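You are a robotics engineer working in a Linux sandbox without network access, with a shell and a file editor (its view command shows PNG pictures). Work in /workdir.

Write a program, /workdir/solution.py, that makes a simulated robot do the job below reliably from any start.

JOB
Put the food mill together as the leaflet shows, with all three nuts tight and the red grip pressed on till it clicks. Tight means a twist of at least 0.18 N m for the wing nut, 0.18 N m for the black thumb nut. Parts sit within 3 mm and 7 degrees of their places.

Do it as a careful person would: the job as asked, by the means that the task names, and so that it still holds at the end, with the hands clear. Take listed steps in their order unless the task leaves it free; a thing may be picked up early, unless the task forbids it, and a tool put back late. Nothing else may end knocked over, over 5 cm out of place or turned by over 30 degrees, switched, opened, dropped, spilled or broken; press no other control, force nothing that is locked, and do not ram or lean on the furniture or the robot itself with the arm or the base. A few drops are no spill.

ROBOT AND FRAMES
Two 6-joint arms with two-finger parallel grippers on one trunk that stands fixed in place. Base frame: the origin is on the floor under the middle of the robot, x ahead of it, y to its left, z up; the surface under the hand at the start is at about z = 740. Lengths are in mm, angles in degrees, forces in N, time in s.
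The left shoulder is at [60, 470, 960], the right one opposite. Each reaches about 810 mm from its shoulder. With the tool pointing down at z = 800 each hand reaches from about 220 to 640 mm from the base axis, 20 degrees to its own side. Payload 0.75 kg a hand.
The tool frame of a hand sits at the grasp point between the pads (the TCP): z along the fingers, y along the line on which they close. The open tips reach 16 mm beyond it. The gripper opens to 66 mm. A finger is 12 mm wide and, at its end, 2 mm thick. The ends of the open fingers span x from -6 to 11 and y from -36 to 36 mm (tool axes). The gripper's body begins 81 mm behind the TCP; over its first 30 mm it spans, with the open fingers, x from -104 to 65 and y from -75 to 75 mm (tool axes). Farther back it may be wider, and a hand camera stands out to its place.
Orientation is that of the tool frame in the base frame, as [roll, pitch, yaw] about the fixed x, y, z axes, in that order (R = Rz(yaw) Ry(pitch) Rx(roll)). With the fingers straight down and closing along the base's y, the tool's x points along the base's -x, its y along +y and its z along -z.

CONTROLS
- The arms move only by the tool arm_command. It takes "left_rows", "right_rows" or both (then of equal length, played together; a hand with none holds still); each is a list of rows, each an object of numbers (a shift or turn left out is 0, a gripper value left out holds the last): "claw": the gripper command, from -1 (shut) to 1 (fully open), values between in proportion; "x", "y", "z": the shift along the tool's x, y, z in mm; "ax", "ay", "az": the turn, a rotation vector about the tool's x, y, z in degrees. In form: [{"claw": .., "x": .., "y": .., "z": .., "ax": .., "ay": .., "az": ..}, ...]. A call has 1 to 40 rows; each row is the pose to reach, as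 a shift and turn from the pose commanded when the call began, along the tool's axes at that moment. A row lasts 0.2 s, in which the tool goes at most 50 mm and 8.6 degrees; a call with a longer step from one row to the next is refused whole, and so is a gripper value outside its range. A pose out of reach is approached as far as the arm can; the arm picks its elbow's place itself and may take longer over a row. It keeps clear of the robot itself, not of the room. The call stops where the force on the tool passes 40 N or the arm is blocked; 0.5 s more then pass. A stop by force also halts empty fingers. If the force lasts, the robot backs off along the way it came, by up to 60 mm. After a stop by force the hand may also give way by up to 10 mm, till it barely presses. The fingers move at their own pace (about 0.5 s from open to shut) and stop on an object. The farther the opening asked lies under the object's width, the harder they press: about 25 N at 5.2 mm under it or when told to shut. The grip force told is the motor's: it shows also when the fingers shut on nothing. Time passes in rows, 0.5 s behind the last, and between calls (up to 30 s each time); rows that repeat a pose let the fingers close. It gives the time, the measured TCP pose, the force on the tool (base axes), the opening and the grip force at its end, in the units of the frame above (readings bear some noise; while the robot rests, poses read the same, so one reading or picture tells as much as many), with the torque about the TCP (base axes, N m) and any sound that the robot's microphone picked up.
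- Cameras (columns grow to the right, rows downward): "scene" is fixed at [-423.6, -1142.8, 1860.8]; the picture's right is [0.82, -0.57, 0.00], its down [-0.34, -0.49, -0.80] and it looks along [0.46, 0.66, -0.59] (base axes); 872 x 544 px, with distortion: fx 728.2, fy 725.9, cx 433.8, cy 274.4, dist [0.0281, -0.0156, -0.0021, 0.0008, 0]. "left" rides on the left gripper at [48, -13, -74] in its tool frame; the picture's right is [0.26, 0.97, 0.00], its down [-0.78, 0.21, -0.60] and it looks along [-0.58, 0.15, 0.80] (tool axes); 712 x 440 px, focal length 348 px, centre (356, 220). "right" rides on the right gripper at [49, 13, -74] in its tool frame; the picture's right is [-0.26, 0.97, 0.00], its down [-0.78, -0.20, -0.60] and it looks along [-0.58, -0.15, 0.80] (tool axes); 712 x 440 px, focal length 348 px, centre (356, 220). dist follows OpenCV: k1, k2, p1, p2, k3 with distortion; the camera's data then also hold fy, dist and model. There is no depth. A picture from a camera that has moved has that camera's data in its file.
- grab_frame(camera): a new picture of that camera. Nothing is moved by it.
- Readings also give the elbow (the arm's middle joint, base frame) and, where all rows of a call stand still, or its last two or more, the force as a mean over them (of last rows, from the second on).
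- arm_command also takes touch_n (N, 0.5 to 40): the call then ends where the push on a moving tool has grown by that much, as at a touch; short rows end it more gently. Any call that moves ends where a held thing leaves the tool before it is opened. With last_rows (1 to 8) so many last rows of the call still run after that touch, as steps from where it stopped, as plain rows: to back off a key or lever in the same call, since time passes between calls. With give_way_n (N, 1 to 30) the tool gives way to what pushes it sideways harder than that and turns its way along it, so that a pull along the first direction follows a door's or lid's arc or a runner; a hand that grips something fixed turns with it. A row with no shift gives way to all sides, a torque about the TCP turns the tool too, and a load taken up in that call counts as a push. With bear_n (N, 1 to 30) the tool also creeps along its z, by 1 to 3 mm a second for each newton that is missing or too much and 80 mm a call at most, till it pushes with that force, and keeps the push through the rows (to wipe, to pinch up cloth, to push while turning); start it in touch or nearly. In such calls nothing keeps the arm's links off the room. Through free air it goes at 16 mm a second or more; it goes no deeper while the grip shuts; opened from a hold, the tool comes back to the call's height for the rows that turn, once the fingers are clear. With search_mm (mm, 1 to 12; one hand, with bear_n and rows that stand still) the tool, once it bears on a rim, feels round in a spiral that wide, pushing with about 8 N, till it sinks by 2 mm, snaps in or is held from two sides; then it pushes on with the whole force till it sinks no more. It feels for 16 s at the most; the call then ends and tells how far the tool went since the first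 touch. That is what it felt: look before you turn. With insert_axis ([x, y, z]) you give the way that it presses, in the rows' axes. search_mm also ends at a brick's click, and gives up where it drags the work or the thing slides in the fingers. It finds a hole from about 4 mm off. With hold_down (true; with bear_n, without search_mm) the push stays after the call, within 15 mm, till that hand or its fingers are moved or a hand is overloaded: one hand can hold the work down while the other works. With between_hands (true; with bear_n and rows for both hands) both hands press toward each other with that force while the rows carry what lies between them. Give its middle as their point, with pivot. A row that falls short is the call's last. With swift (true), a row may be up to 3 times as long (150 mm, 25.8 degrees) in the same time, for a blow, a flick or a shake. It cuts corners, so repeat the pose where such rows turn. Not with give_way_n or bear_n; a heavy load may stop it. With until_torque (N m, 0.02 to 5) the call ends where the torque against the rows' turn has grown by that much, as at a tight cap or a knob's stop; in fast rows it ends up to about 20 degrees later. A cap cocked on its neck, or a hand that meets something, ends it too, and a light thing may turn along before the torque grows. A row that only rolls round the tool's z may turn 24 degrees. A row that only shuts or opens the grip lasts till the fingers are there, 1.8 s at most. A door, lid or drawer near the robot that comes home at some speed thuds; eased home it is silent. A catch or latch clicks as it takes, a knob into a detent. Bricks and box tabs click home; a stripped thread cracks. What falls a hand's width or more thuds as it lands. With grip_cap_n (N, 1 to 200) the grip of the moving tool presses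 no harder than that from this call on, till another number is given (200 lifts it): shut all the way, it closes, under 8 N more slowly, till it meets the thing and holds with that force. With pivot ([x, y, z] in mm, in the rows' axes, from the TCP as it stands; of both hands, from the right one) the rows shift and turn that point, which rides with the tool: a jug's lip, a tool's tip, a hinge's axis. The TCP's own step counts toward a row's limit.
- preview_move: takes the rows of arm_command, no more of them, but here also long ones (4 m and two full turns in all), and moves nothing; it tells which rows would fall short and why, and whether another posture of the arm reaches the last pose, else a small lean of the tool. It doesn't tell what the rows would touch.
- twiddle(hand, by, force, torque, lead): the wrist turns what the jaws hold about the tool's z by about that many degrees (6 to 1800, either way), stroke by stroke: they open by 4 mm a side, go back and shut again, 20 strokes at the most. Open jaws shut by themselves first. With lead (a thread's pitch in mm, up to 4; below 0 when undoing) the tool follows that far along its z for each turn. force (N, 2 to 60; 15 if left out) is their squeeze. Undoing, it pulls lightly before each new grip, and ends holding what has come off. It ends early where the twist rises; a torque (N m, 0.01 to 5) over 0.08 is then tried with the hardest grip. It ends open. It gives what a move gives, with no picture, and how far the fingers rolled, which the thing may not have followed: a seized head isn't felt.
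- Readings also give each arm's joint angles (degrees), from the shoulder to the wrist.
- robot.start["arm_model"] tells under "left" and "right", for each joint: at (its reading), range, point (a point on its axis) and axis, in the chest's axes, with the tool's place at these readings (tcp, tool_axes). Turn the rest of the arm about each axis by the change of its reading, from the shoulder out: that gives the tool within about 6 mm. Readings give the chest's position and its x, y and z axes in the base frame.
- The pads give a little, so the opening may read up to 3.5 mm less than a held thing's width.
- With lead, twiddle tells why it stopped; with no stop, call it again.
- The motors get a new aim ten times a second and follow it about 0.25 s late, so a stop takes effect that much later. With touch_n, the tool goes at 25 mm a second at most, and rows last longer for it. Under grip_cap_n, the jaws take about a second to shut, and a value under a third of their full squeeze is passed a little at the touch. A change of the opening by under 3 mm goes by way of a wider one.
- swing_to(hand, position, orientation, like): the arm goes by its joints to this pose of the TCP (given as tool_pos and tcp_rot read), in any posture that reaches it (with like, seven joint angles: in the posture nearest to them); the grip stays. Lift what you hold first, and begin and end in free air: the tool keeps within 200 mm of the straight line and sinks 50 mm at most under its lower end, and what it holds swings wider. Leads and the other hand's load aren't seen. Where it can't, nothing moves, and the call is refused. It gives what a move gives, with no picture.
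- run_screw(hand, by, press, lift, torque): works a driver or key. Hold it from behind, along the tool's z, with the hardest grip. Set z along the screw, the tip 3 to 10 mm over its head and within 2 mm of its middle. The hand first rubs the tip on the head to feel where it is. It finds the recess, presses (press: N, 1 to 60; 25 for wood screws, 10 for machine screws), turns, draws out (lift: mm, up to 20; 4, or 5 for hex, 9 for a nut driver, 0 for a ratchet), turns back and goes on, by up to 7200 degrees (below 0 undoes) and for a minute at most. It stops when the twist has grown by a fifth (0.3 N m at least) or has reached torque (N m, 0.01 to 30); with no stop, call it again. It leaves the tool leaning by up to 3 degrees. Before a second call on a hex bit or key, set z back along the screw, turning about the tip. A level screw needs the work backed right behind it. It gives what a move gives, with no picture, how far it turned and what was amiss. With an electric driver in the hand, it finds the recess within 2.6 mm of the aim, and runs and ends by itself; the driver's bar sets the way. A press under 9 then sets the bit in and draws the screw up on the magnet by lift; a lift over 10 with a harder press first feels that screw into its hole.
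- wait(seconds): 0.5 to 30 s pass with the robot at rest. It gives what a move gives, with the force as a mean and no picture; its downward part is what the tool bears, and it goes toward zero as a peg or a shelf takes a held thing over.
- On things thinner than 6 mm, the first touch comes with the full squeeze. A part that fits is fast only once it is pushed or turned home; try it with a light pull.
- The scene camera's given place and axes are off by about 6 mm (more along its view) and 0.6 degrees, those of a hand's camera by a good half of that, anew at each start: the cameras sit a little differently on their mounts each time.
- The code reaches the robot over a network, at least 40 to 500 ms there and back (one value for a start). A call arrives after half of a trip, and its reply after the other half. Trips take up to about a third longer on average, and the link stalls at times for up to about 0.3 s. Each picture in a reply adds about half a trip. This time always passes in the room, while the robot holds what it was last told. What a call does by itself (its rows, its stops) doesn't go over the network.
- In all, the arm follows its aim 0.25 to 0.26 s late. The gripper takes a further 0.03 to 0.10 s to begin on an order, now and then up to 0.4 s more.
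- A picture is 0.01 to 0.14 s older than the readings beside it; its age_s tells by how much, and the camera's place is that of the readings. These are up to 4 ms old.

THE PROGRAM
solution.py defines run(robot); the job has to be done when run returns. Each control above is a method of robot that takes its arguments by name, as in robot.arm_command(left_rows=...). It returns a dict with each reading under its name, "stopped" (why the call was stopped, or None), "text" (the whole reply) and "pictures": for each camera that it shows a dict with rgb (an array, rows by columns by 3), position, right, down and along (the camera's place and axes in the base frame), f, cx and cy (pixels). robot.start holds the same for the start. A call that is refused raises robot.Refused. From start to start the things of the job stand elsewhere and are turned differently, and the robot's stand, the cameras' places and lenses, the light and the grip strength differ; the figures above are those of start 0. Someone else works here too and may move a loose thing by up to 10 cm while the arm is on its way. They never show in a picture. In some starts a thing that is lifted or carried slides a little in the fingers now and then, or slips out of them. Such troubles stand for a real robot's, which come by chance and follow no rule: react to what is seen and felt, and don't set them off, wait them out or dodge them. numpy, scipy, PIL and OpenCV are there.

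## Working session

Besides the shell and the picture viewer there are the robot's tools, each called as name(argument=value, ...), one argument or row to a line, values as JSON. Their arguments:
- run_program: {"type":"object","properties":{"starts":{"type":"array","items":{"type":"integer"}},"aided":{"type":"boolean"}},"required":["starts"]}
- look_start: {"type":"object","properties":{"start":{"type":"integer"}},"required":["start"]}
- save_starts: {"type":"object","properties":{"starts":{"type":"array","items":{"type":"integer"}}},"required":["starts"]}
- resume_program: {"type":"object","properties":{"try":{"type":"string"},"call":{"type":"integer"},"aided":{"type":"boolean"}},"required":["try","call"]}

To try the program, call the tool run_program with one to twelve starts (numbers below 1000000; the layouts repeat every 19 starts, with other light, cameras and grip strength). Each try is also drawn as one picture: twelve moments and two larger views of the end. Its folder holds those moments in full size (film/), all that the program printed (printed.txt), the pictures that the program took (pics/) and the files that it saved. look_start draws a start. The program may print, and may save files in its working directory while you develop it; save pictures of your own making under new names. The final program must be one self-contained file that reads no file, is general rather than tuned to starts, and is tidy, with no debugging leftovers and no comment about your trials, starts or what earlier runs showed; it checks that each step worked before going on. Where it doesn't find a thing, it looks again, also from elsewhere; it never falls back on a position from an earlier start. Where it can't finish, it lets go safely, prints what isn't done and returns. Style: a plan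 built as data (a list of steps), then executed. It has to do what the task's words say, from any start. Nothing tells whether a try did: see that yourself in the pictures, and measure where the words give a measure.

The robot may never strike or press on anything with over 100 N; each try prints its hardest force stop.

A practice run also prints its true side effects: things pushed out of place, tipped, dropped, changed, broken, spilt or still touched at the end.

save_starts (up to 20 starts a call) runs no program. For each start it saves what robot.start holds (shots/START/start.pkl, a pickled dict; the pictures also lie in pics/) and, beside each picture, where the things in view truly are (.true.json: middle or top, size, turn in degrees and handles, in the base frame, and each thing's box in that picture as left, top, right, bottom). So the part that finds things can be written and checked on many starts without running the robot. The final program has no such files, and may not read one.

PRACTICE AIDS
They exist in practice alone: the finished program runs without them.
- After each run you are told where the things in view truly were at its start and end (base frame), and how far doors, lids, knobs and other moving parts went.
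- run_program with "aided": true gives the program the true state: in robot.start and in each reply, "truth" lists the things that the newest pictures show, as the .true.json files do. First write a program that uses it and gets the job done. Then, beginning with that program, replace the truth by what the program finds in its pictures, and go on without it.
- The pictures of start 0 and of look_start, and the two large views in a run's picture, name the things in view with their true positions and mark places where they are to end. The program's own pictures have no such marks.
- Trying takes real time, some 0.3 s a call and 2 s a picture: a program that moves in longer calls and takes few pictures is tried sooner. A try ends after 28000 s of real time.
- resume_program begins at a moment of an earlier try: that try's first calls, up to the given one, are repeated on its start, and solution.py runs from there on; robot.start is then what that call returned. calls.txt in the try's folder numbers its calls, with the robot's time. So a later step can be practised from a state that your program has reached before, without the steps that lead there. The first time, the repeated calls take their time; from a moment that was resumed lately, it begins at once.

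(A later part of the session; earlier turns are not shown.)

View /tmp/sc0.png

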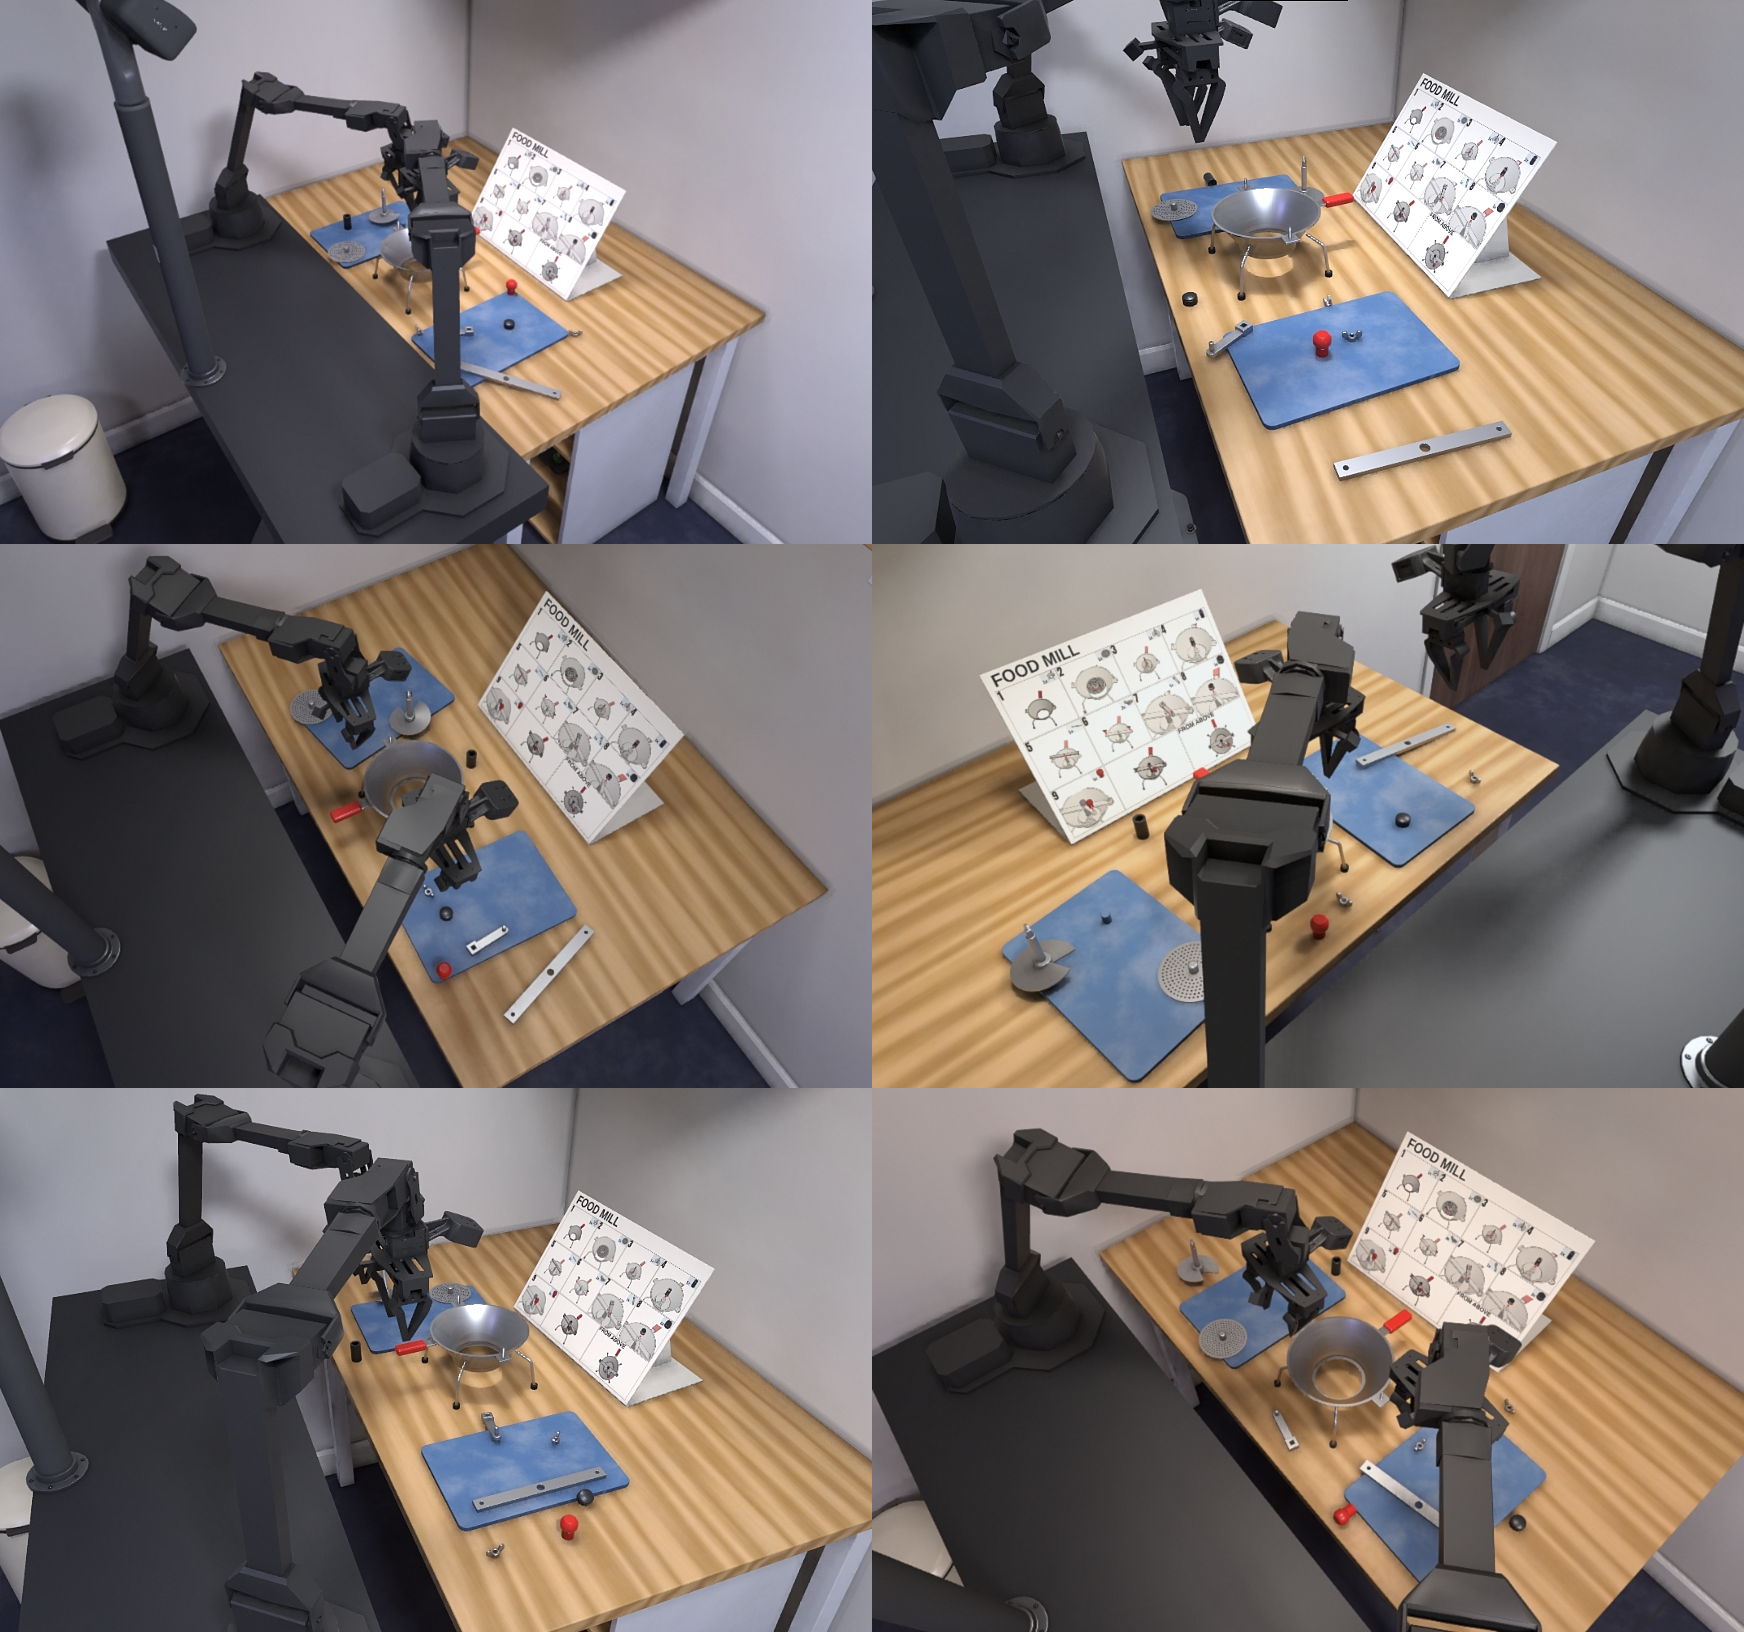

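View /tmp/sc1.png

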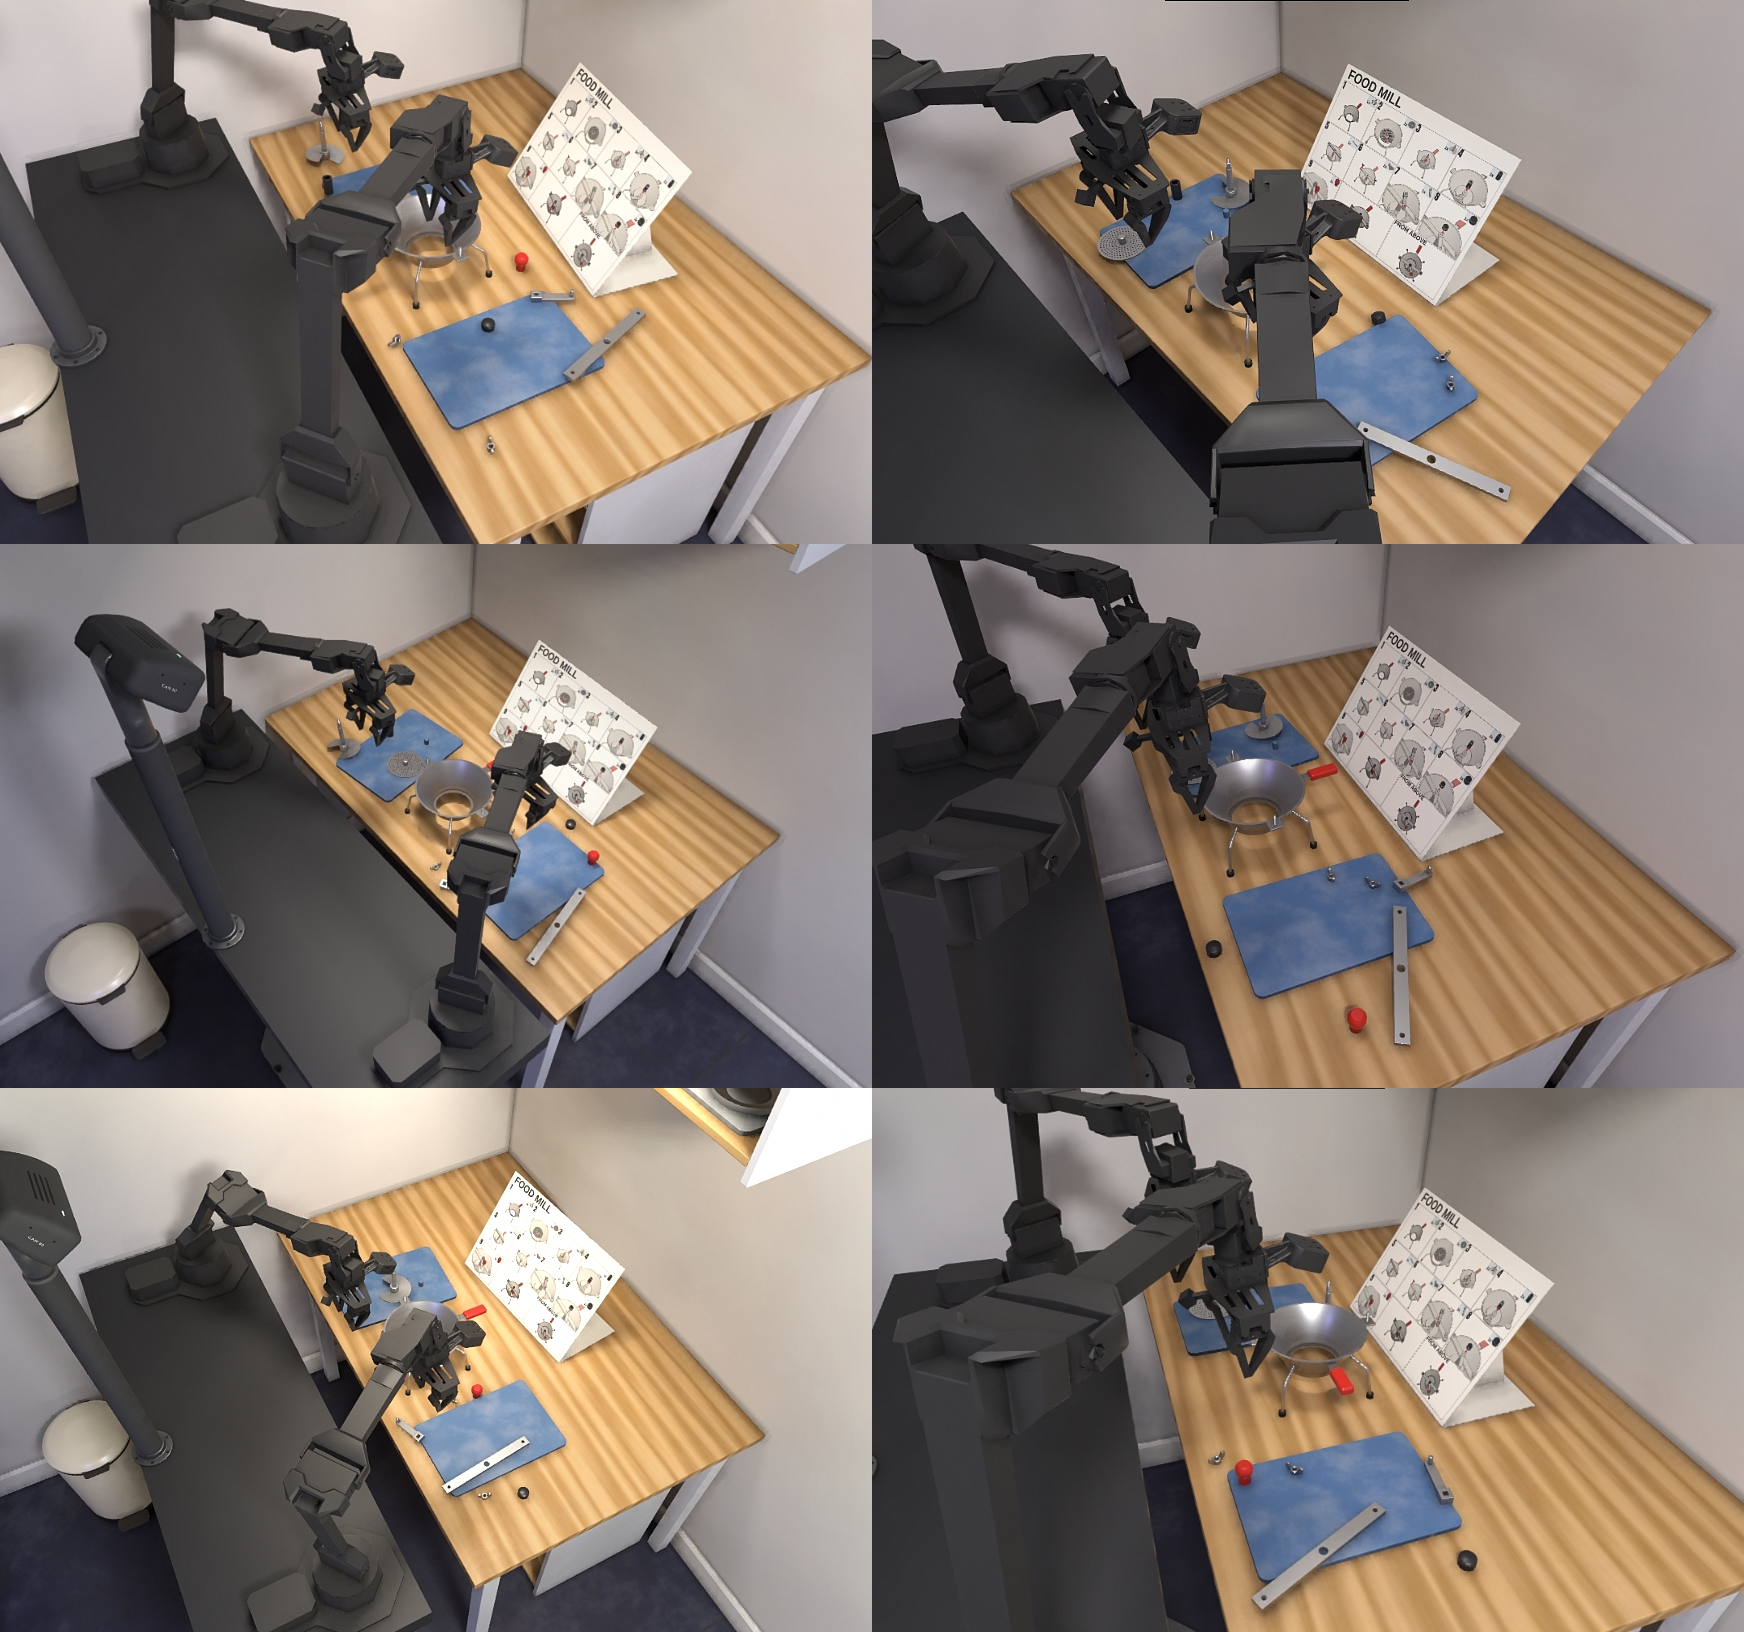

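View /tmp/sc2.png

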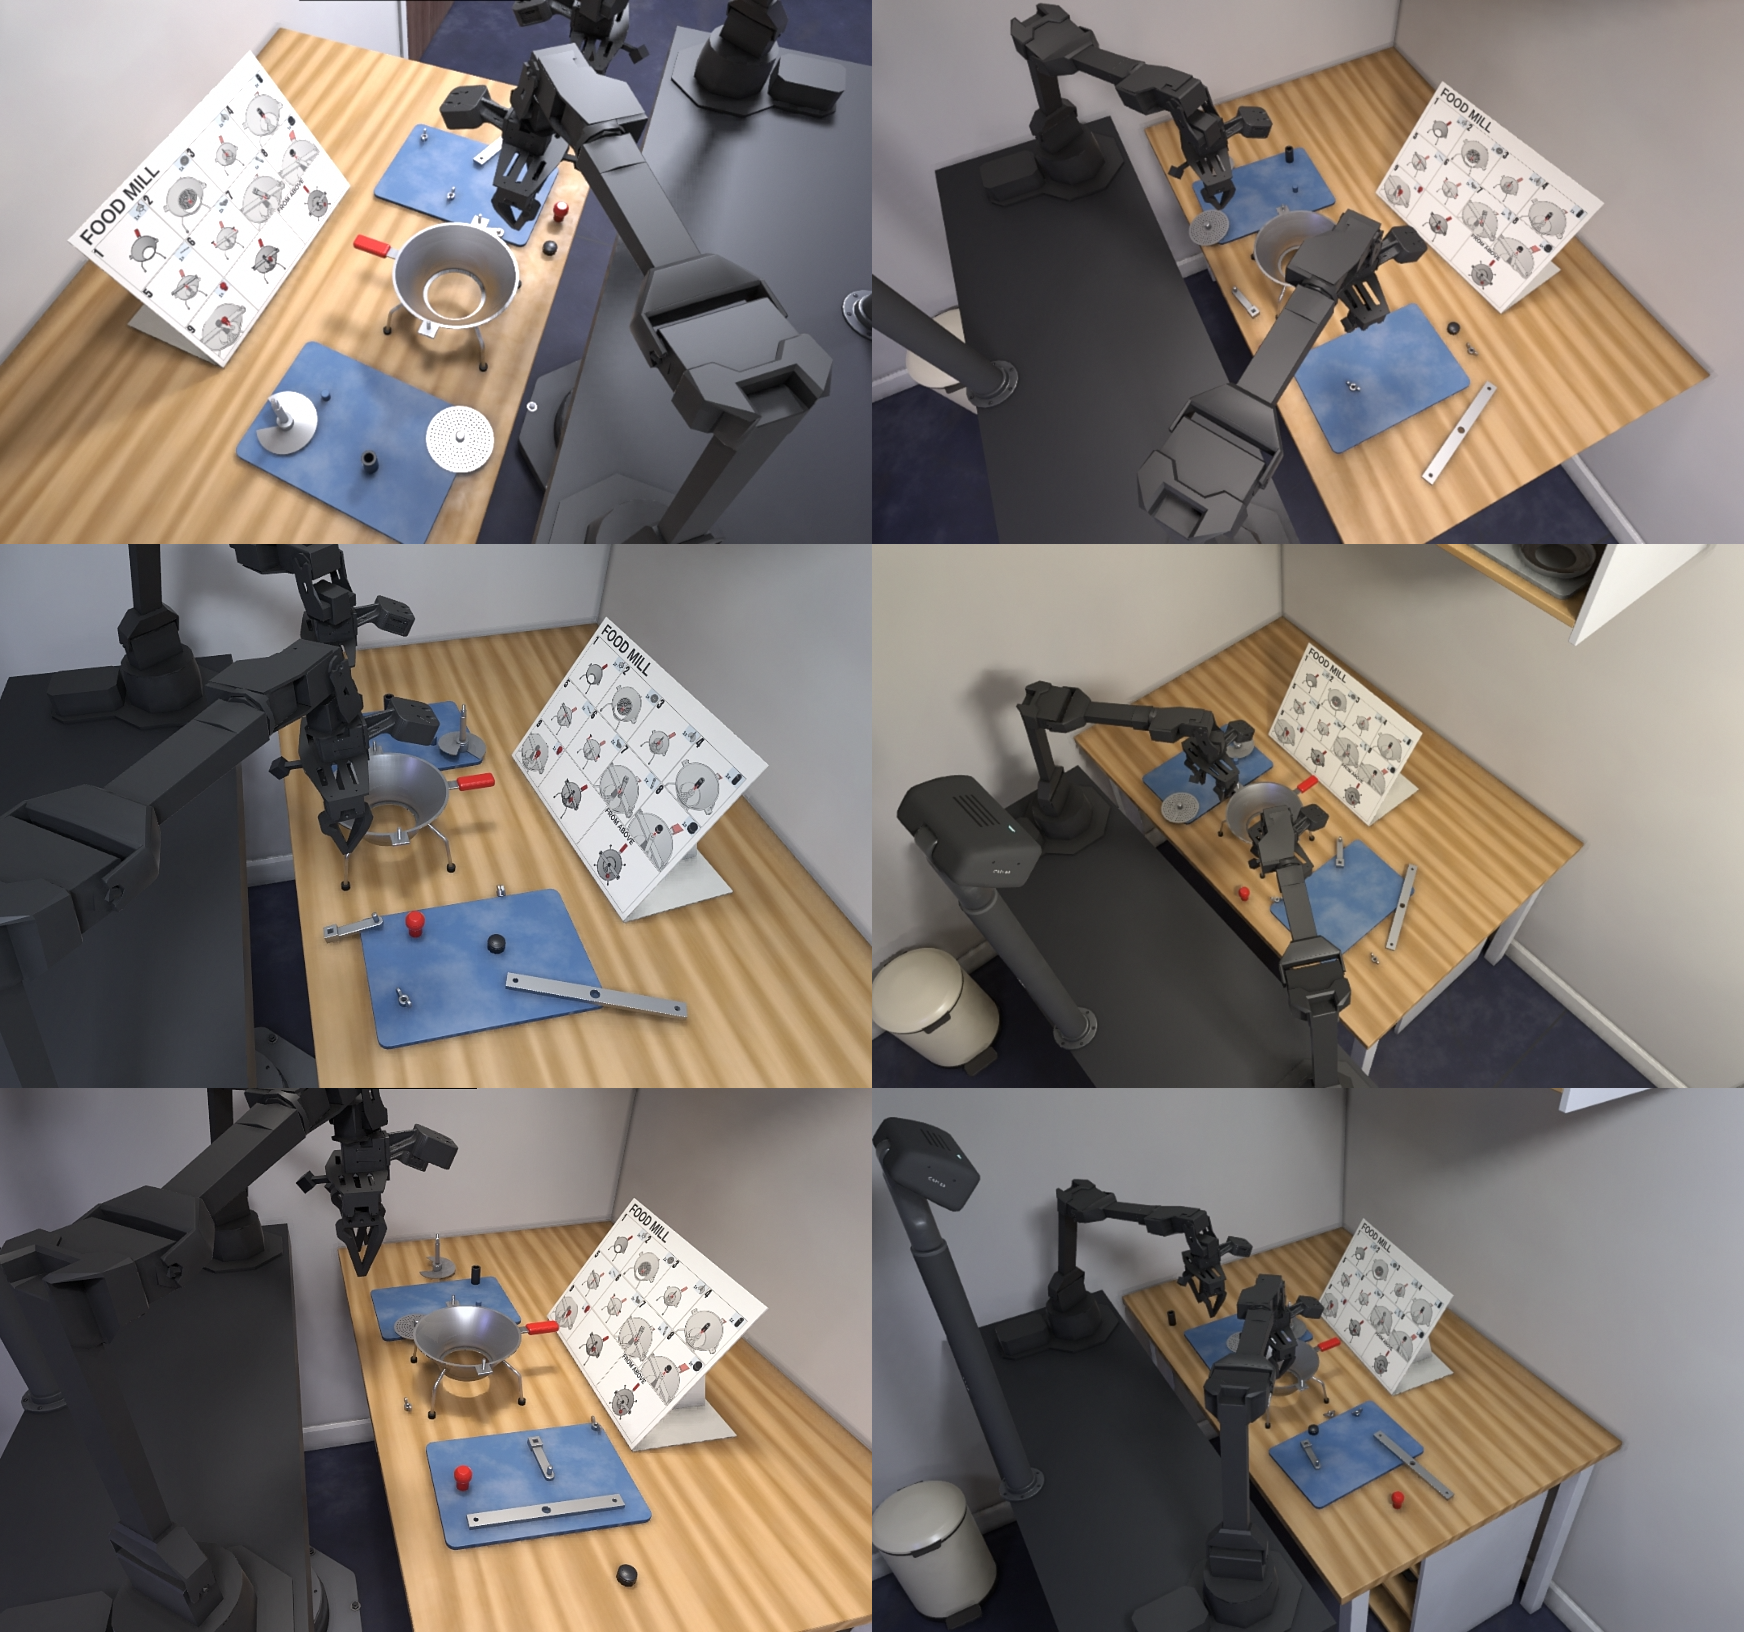

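```bash
cd /workdir; cat > solution.py <<'EOF'
import numpy as np, os, sys, pickle
from scipy.spatial.transform import Rotation as Rot
def pose(r,h):
    return np.array(r[h+'_tool_pos'],float), Rot.from_euler('xyz',r[h+'_tcp_rot'],degrees=True).as_matrix()
DOWN=np.diag([-1.,1,-1])
def run(robot):
    print(os.getcwd(), os.listdir('.'), os.path.exists('/workdir/shots'), [a for a in dir(robot) if not a.startswith('_')])
    cmd={h:pose(robot.start,h) for h in ('left','right')}
    def move(h,p,R,**kw):
        p0,R0=cmd[h]; p=np.array(p,float)
        d=R0.T@(p-p0); w=Rot.from_matrix(R0.T@R).as_rotvec(degrees=True)
        n=int(max(1,np.ceil(np.linalg.norm(d)/30),np.ceil(np.linalg.norm(w)/7)))
        rows=[dict(zip(('x','y','z','ax','ay','az'),map(float,np.r_[d,w]*k/n))) for k in range(1,n+1)]
        r=robot.arm_command(**{h+'_rows':rows},**kw)
        cmd[h]=(p,R)
        print('CMD',p,Rot.from_matrix(R).as_euler('xyz',degrees=True).round(1)); print(r['text']); print(list(r.keys()), list(r['pictures'].keys()))
        return r
    move('right',[300,-350,1050],DOWN)
    Rp=Rot.from_euler('y',-25,degrees=True).as_matrix()@DOWN
    for p in ([560,130,1020],[560,-40,1020],[520,130,950],[520,-40,950]):
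        move('left',p,Rp)
        r=robot.grab_frame(camera='left')
        print(r['text'],list(r.keys()))
    print(robot.preview_move(left_rows=[{'x':-500}])['text'])
    print(robot.wait(seconds=1)['text'])
EOF
```

```text
(no output)
```

run_program(
  starts=[0],
  aided=true,
)

```text
start 0: the program ran to its end; ended at 14 s after 11 calls; force stops 0; side effects: none; picture: runs/002_start0/film.png
truly, at the start (base frame, mm): food mill hopper middle [420.0, 100.0, 806.0], turned -93.0 degrees; sieve disc middle [290.0, 323.0, 758.0], turned 27.0 degrees; mill paddle middle [465.0, 413.0, 800.0], turned 11.0 degrees; spacer sleeve middle [352.0, 427.0, 770.0], turned 28.0 degrees; bridge bar middle [334.0, -300.0, 751.0], turned -55.0 degrees; mill crank middle [332.0, -114.0, 761.0], turned 148.0 degrees; wing nut middle [564.0, -270.0, 749.0], turned 145.0 degrees; wing nut middle [265.0, -67.0, 757.0], turned 90.0 degrees; black thumb nut middle [452.0, -165.0, 757.0], turned 29.0 degrees; red crank grip middle [537.0, -69.0, 768.0], turned 115.0 degrees; blue drying board middle [398.0, -163.0, 744.0], turned -89.0 degrees; blue drying board middle [406.0, 370.0, 753.0], turned -90.0 degrees; mill leaflet middle [732.0, 44.0, 873.0], turned -91.0 degrees
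truly, at the end (base frame, mm): food mill hopper middle [420.0, 100.0, 806.0], turned -93.0 degrees; sieve disc middle [290.0, 323.0, 758.0], turned 27.0 degrees; mill paddle middle [465.0, 413.0, 800.0], turned 11.0 degrees; spacer sleeve middle [352.0, 427.0, 770.0], turned 28.0 degrees; bridge bar middle [334.0, -300.0, 751.0], turned -55.0 degrees; mill crank middle [332.0, -114.0, 761.0], turned 148.0 degrees; wing nut middle [564.0, -270.0, 749.0], turned 145.0 degrees; black thumb nut middle [452.0, -165.0, 757.0], turned 29.0 degrees; red crank grip middle [537.0, -69.0, 768.0], turned 115.0 degrees; mill leaflet middle [732.0, 44.0, 873.0], turned -91.0 degrees; blue drying board middle [398.0, -163.0, 744.0], turned -89.0 degrees; blue drying board middle [406.0, 370.0, 753.0], turned -90.0 degrees
joint angles', 'left_elbow', 'right_tool_pos', 'right_tcp_rot', 'right_force', 'right_wrist_torque', 'right_opening', 'right_grip_force', 'right_joint angles', 'right_elbow', "left joints allow a turn about the tool's z of", 'chest position', 'chest axes', 'truth', 'pictures'] []
taken ['stopped', 'text', 'taken', 'truth', 'pictures']
CMD [520. -40. 950.] [180.  25. 180.]
time: 11.7
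left_tool_pos: [518.9, 102.0, 950.9]
left_tcp_rot: [-179.7, 24.6, 179.9]
left_force: [-11.0, 10.1, -2.9]
left_wrist_torque: [-0.17, -0.02, -0.04]
left_opening: 65.9
left_grip_force: 0.1
left_joint angles: [44.3, 36.7, 0.0, 59.5, -18.1, 66.6, 48.8]
left_elbow: [222.9, 308.4, 1165.2]
right_tool_pos: [299.5, -349.4, 1049.1]
right_tcp_rot: [179.6, -0.3, -180.0]
right_force: [4.9, 2.0, 1.9]
right_wrist_torque: [-0.11, 0.1, -0.03]
right_opening: 65.9
right_grip_force: 0.1
right_joint angles: [26.4, -17.0, 0.0, 110.0, 0.5, 87.2, 26.3]
right_elbow: [30.5, -484.0, 1263.0]
left joints allow a turn about the tool's z of: [220.0, -120.0]
chest position: [-0.1, 0.1, 960.2]
chest axes: [[1.0, 0.0, 0.0], [0.0, 1.0, 0.0], [0.0, 0.0, 1.0]]
['stopped', 'text', 'time', 'left_tool_pos', 'left_tcp_rot', 'left_force', 'left_wrist_torque', 'left_opening', 'left_grip_force', 'left_joint angles', 'left_elbow', 'right_tool_pos', 'right_tcp_rot', 'right_force', 'right_wrist_torque', 'right_opening', 'right_grip_force', 'right_joint angles', 'right_elbow', "left joints allow a turn about the tool's z of", 'chest position', 'chest axes', 'truth', 'pictures'] []
taken ['stopped', 'text', 'taken', 'truth', 'pictures']
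left hand would fall short: row 1 (row 1: the arm is stretched; short by 434.0 mm and 0.0 degrees; no clear posture reaches the last pose from here)
time: 14.0
left_tool_pos: [520.0, 101.5, 951.1]
left_tcp_rot: [-179.7, 24.6, -180.0]
left_force: [-10.5, 10.1, -1.8]
left_mean force: [-10.65, 10.54, -2.16]
left_wrist_torque: [-0.21, -0.06, -0.09]
left_opening: 65.9
left_grip_force: 0.0
left_joint angles: [44.3, 36.9, 0.0, 59.0, -18.2, 66.8, 48.8]
left_elbow: [224.3, 310.3, 1163.9]
right_tool_pos: [299.4, -349.5, 1049.1]
right_tcp_rot: [179.6, -0.3, -180.0]
right_force: [4.4, 1.2, 1.9]
right_mean force: [4.27, 2.61, 1.26]
right_wrist_torque: [-0.1, 0.06, -0.02]
right_opening: 65.9
right_grip_force: 0.0
right_joint angles: [26.4, -17.1, 0.0, 110.0, 0.5, 87.2, 26.3]
right_elbow: [30.5, -484.0, 1263.0]
chest position: [-0.1, 0.1, 960.2]
chest axes: [[1.0, 0.0, 0.0], [0.0, 1.0, 0.0], [0.0, 0.0, 1.0]]
```

```bash
cd /workdir; ls -R runs/002_start0; cat runs/002_start0/calls.txt | cut -c1-200; grep -v -E "^right_|^chest|^\['stop|elbow" runs/002_start0/printed.txt | cut -c1-400 | head -70
```

```text
runs/002_start0:
calls.txt
film
film.png
pics
printed.txt
solution.py

runs/002_start0/film:
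00_0s.png
01_0s.png
02_5s.png
03_5s.png
04_5s.png
05_5s.png
06_12s.png
07_12s.png
08_12s.png
09_12s.png
10_14s.png
11_14s.png

runs/002_start0/pics:
000_left.json
000_left.png
000_right.json
000_right.png
000_scene.json
000_scene.png
003_left.json
003_left.png
006_left.json
006_left.png
008_left.json
008_left.png
011_left.json
011_left.png
1 2.5 s arm_command
2 4.9 s arm_command
3 5.1 s grab_frame
4 6.5 s arm_command
5 6.8 s grab_frame
6 9.3 s arm_command
7 9.5 s grab_frame
8 11.7 s arm_command
9 11.9 s grab_frame
10 12.3 s preview_move
11 14.0 s wait
/workdir/runs/002_start0 ['.link', 'solution.py', 'printed.txt', 'pics'] True ['Refused', 'start']
CMD [ 300. -350. 1050.] [180.   0. 180.]
time: 2.5
left_tool_pos: [338.5, 96.9, 1023.0]
left_tcp_rot: [179.2, -0.7, 179.7]
left_force: [-3.3, 3.7, -2.5]
left_wrist_torque: [-0.12, -0.2, -0.01]
left_opening: 65.9
left_grip_force: 0.1
left_joint angles: [53.2, 22.4, 0.0, 66.0, 0.1, 92.6, 52.9]
right joints allow a turn about the tool's z of: [140.0, -200.0]
CMD [ 560.  130. 1020.] [180.  25. 180.]
time: 4.9
left_tool_pos: [557.8, 130.0, 1021.0]
left_tcp_rot: [-179.8, 24.1, -179.9]
left_force: [-14.2, 11.3, -4.2]
left_wrist_torque: [0.05, 0.24, 0.04]
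left_opening: 65.9
left_grip_force: 0.2
left_joint angles: [39.2, 41.2, 0.0, 37.9, -15.0, 82.0, 38.9]
left joints allow a turn about the tool's z of: [210.0, -130.0]
taken ['stopped', 'text', 'taken', 'truth', 'pictures']
CMD [ 560.  -40. 1020.] [180.  25. 180.]
time: 6.5
left_tool_pos: [559.2, 99.3, 1027.6]
left_tcp_rot: [-178.7, 25.5, -179.7]
left_force: [-1.5, 1.4, 2.3]
left_wrist_torque: [-0.24, -0.08, -0.08]
left_opening: 65.9
left_grip_force: 0.0
left_joint angles: [41.5, 53.4, 0.0, 13.6, -15.6, 92.5, 37.9]
left hand out of reach, approached as far as the arm can: row 2 (row 2: the arm is stretched; short by 30.0 mm and 0.0 degrees)
left joints allow a turn about the tool's z of: [210.0, -130.0]
taken ['stopped', 'text', 'taken', 'truth', 'pictures']
CMD [520. 130. 950.] [180.  25. 180.]
time: 9.3
left_tool_pos: [522.2, 271.9, 941.1]
left_tcp_rot: [180.0, 23.9, -179.7]
left_force: [11.0, -6.2, 0.2]
left_wrist_torque: [0.15, 0.08, 0.05]
left_opening: 65.9
left_grip_force: 0.0
left_joint angles: [27.5, 17.8, 0.0, 92.4, -14.4, 49.4, 35.2]
left joints allow a turn about the tool's z of: [210.0, -140.0]
taken ['stopped', 'text', 'taken', 'truth', 'pictures']
CMD [520. -40. 950.] [180.  25. 180.]
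time: 11.7
left_tool_pos: [518.9, 102.0, 950.9]
left_tcp_rot: [-179.7, 24.6, 179.9]
left_force: [-11.0, 10.1, -2.9]
left_wrist_torque: [-0.17, -0.02, -0.04]
left_opening: 65.9
left_grip_force: 0.1
left_joint angles: [44.3, 36.7, 0.0, 59.5, -18.1, 66.6, 48.8]
left joints allow a turn about the tool's z of: [220.0, -120.0]
taken ['stopped', 'text', 'taken', 'truth', 'pictures']
left hand would fall short: row 1 (row 1: the arm is stretched; short by 434.0 mm and 0.0 degrees; no clear posture reaches the last pose from here)
time: 14.0
left_tool_pos: [520.0, 101.5, 951.1]
left_tcp_rot: [-179.7, 24.6, -180.0]
left_force: [-10.5, 10.1, -1.8]
left_mean force: [-10.65, 10.54, -2.16]
left_wrist_torque: [-0.21, -0.06, -0.09]
left_opening: 65.9
left_grip_force: 0.0
left_joint angles: [44.3, 36.9, 0.0, 59.0, -18.2, 66.8, 48.8]
```

View /workdir/runs/002_start0/film.png

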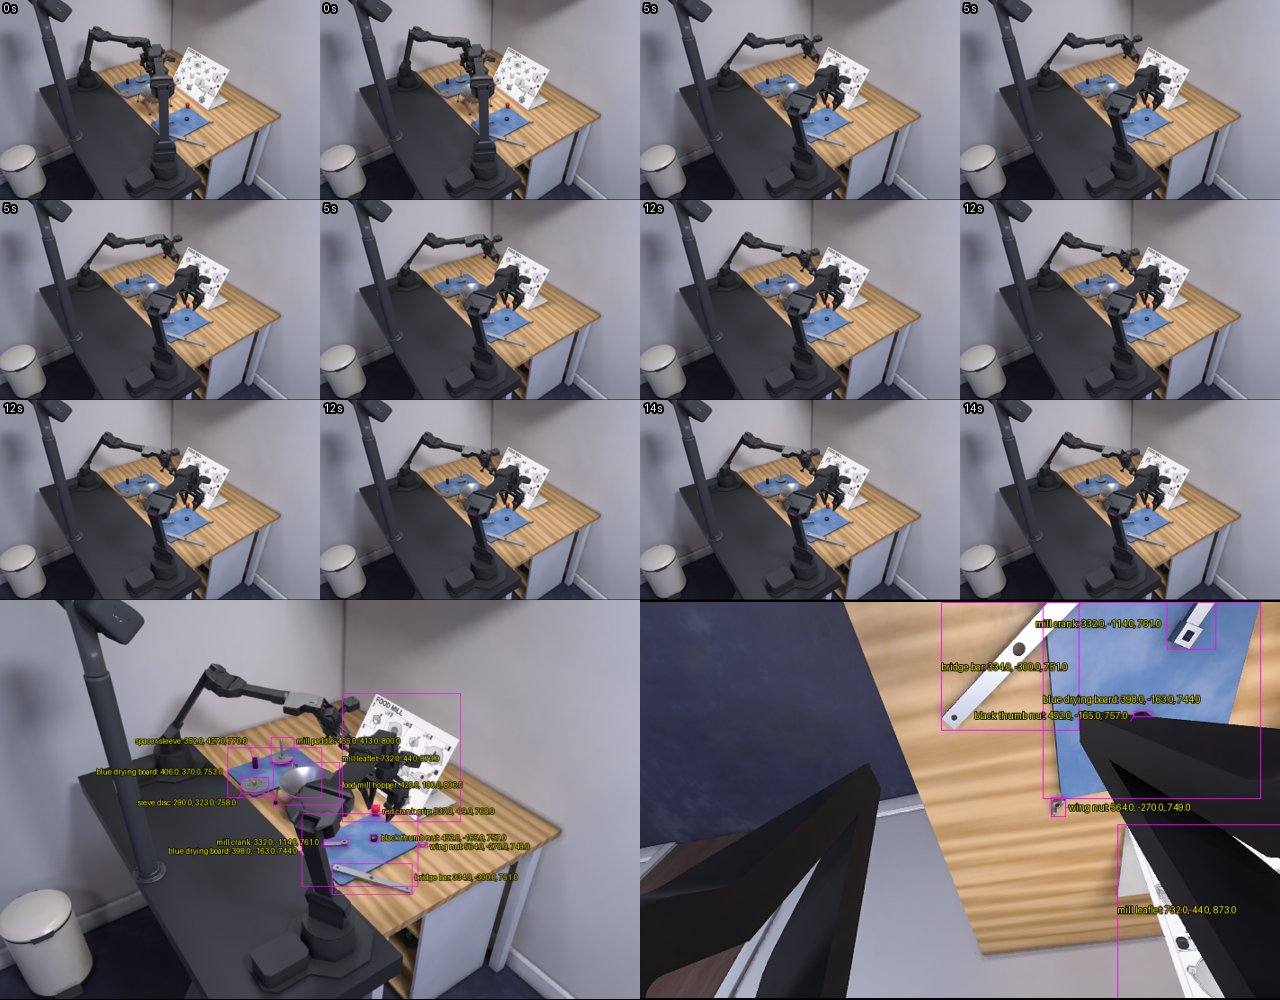

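```bash
cd /workdir; python3 -c "
from PIL import Image
W=Image.new('RGB',(1424,880))
for i,n in enumerate(['003','006','008','011']):
    W.paste(Image.open(f'runs/002_start0/pics/{n}_left.png').rotate(180),((i%2)*712,(i//2)*440))
W.save('/tmp/a.png')"
```

```text
(no output)
```

View /tmp/a.png

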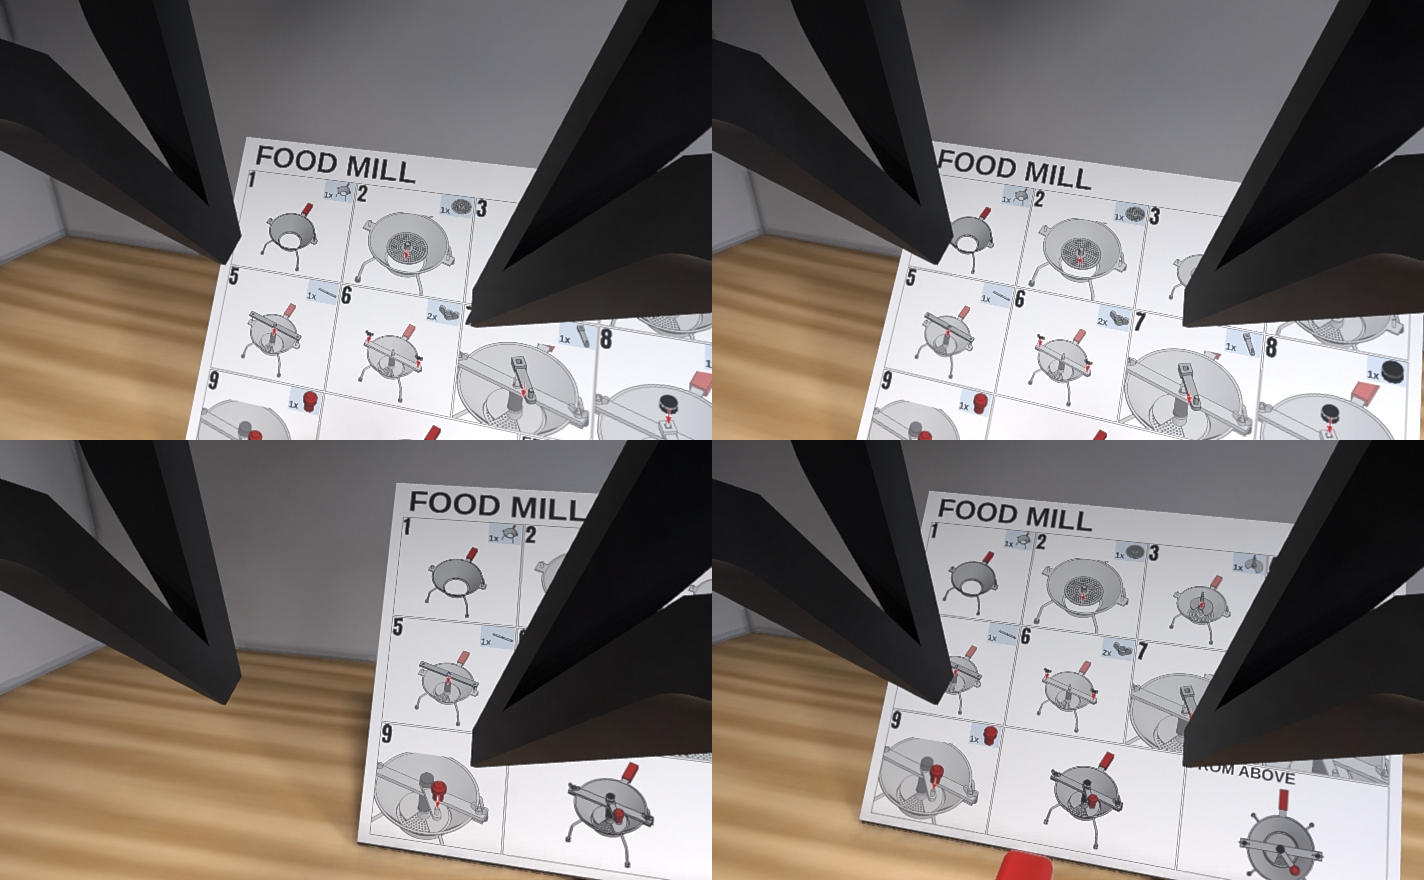

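```bash
cd /workdir; pip list 2>/dev/null; which gcc g++ cc; mkdir -p dev; cat > dev/kin.py <<'EOF'
import numpy as np, pickle
from scipy.spatial.transform import Rotation as Rot
def rv(v): return Rot.from_rotvec(v).as_matrix()
class Kin:
    def __init__(s,start,h):
        m=start['arm_model'][h]; keep=[0,1,3,4,5,6]
        s.at=np.array(m['at'])[keep]; s.pt=np.array(m['point'])[keep]+np.array([0,0,960.]); s.ax=np.array(m['axis'])[keep]
        s.ax/=np.linalg.norm(s.ax,axis=1)[:,None]
        s.tcp=np.array(m['tcp'])+[0,0,960.]; s.R=Rot.from_matrix(np.array(m['tool_axes']).T).as_matrix(); s.range=np.array(m['range'])[keep]
    def chain(s,q):
        R=np.eye(3);t=np.zeros(3);P=[];A=[]
        for i in range(6):
            P.append(R@s.pt[i]+t);A.append(R@s.ax[i])
            Ri=rv(s.ax[i]*np.radians(q[i]-s.at[i]))
            t=t+R@(s.pt[i]-Ri@s.pt[i]);R=R@Ri
        return R@s.tcp+t,R@s.R,np.array(P),np.array(A)
EOF
cd dev; python3 -c "
from kin import *
np.set_printoptions(precision=3,suppress=True)
for st in (0,5):
  d=pickle.load(open(f'../shots/{st}/start.pkl','rb'))
  for h in ('left','right'):
    k=Kin(d,h); print(h); 
    for x in k.chain(np.zeros(6)): print(x)
k=Kin(pickle.load(open(f'../shots/0/start.pkl','rb')),'left')
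for q in ([41.5, 53.4, 13.6, -15.6, 92.5, 37.9],[27.5, 17.8,  92.4, -14.4, 49.4, 35.2]):
  p,R,_,_=k.chain(q);print(p,Rot.from_matrix(R).as_euler('xyz',degrees=True))
"
```

```text
left
[ 119.346  469.967 1759.832]
[[ 1.     0.001 -0.001]
 [-0.001  1.    -0.   ]
 [ 0.001  0.     1.   ]]
[[  60.     470.     912.   ]
 [  60.     470.     960.   ]
 [ 119.538  469.967 1259.994]
 [ 119.509  469.991 1460.025]
 [ 119.444  470.032 1560.001]
 [ 119.418  469.975 1664.817]]
[[ 0.  0. -1.]
 [ 0.  1.  0.]
 [ 0.  1.  0.]
 [ 0. -0. -1.]
 [-0.  1. -0.]
 [ 0.  0. -1.]]
right
[ 119.391 -470.012 1759.651]
[[ 1.    -0.001 -0.001]
 [ 0.001  1.    -0.   ]
 [ 0.001  0.     1.   ]]
[[  60.    -470.     911.9  ]
 [  60.    -470.     960.   ]
 [ 119.573 -470.016 1259.985]
 [ 119.551 -470.008 1459.918]
 [ 119.545 -469.98  1559.928]
 [ 119.476 -470.019 1664.64 ]]
[[ 0.  0.  1.]
 [ 0.  1.  0.]
 [ 0.  1. -0.]
 [-0.  0.  1.]
 [ 0.  1. -0.]
 [-0.  0.  1.]]
left
[ 119.641  470.036 1759.813]
[[ 1.     0.001 -0.001]
 [-0.001  1.     0.   ]
 [ 0.001 -0.     1.   ]]
[[  60.     470.     911.9  ]
 [  60.     470.     960.   ]
 [ 119.558  470.027 1260.055]
 [ 119.576  470.013 1460.078]
 [ 119.635  470.007 1560.087]
 [ 119.712  470.037 1664.802]]
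[[ 0.  0. -1.]
 [ 0.  1.  0.]
 [ 0.  1.  0.]
 [ 0.  0. -1.]
 [ 0.  1. -0.]
 [ 0. -0. -1.]]
right
[ 119.511 -470.004 1759.69 ]
[[ 1.    -0.001 -0.001]
 [ 0.001  1.    -0.   ]
 [ 0.001  0.     1.   ]]
[[  60.    -470.     912.   ]
 [  60.    -470.     960.   ]
 [ 119.543 -469.997 1259.991]
 [ 119.577 -470.003 1460.001]
 [ 119.596 -469.973 1559.969]
 [ 119.533 -469.976 1664.68 ]]
[[ 0.  0.  1.]
 [-0.  1.  0.]
 [-0.  1. -0.]
 [ 0.  0.  1.]
 [-0.  1.  0.]
 [ 0. -0.  1.]]
[ 559.664   99.622 1028.003] [-178.656   25.492 -179.722]
[522.135 271.956 941.139] [ 179.972   23.863 -179.689]which: no gcc in (/usr/local/sbin:/usr/local/bin:/usr/sbin:/usr/bin:/sbin:/bin)
which: no g++ in (/usr/local/sbin:/usr/local/bin:/usr/sbin:/usr/bin:/sbin:/bin)
which: no cc in (/usr/local/sbin:/usr/local/bin:/usr/sbin:/usr/bin:/sbin:/bin)
```

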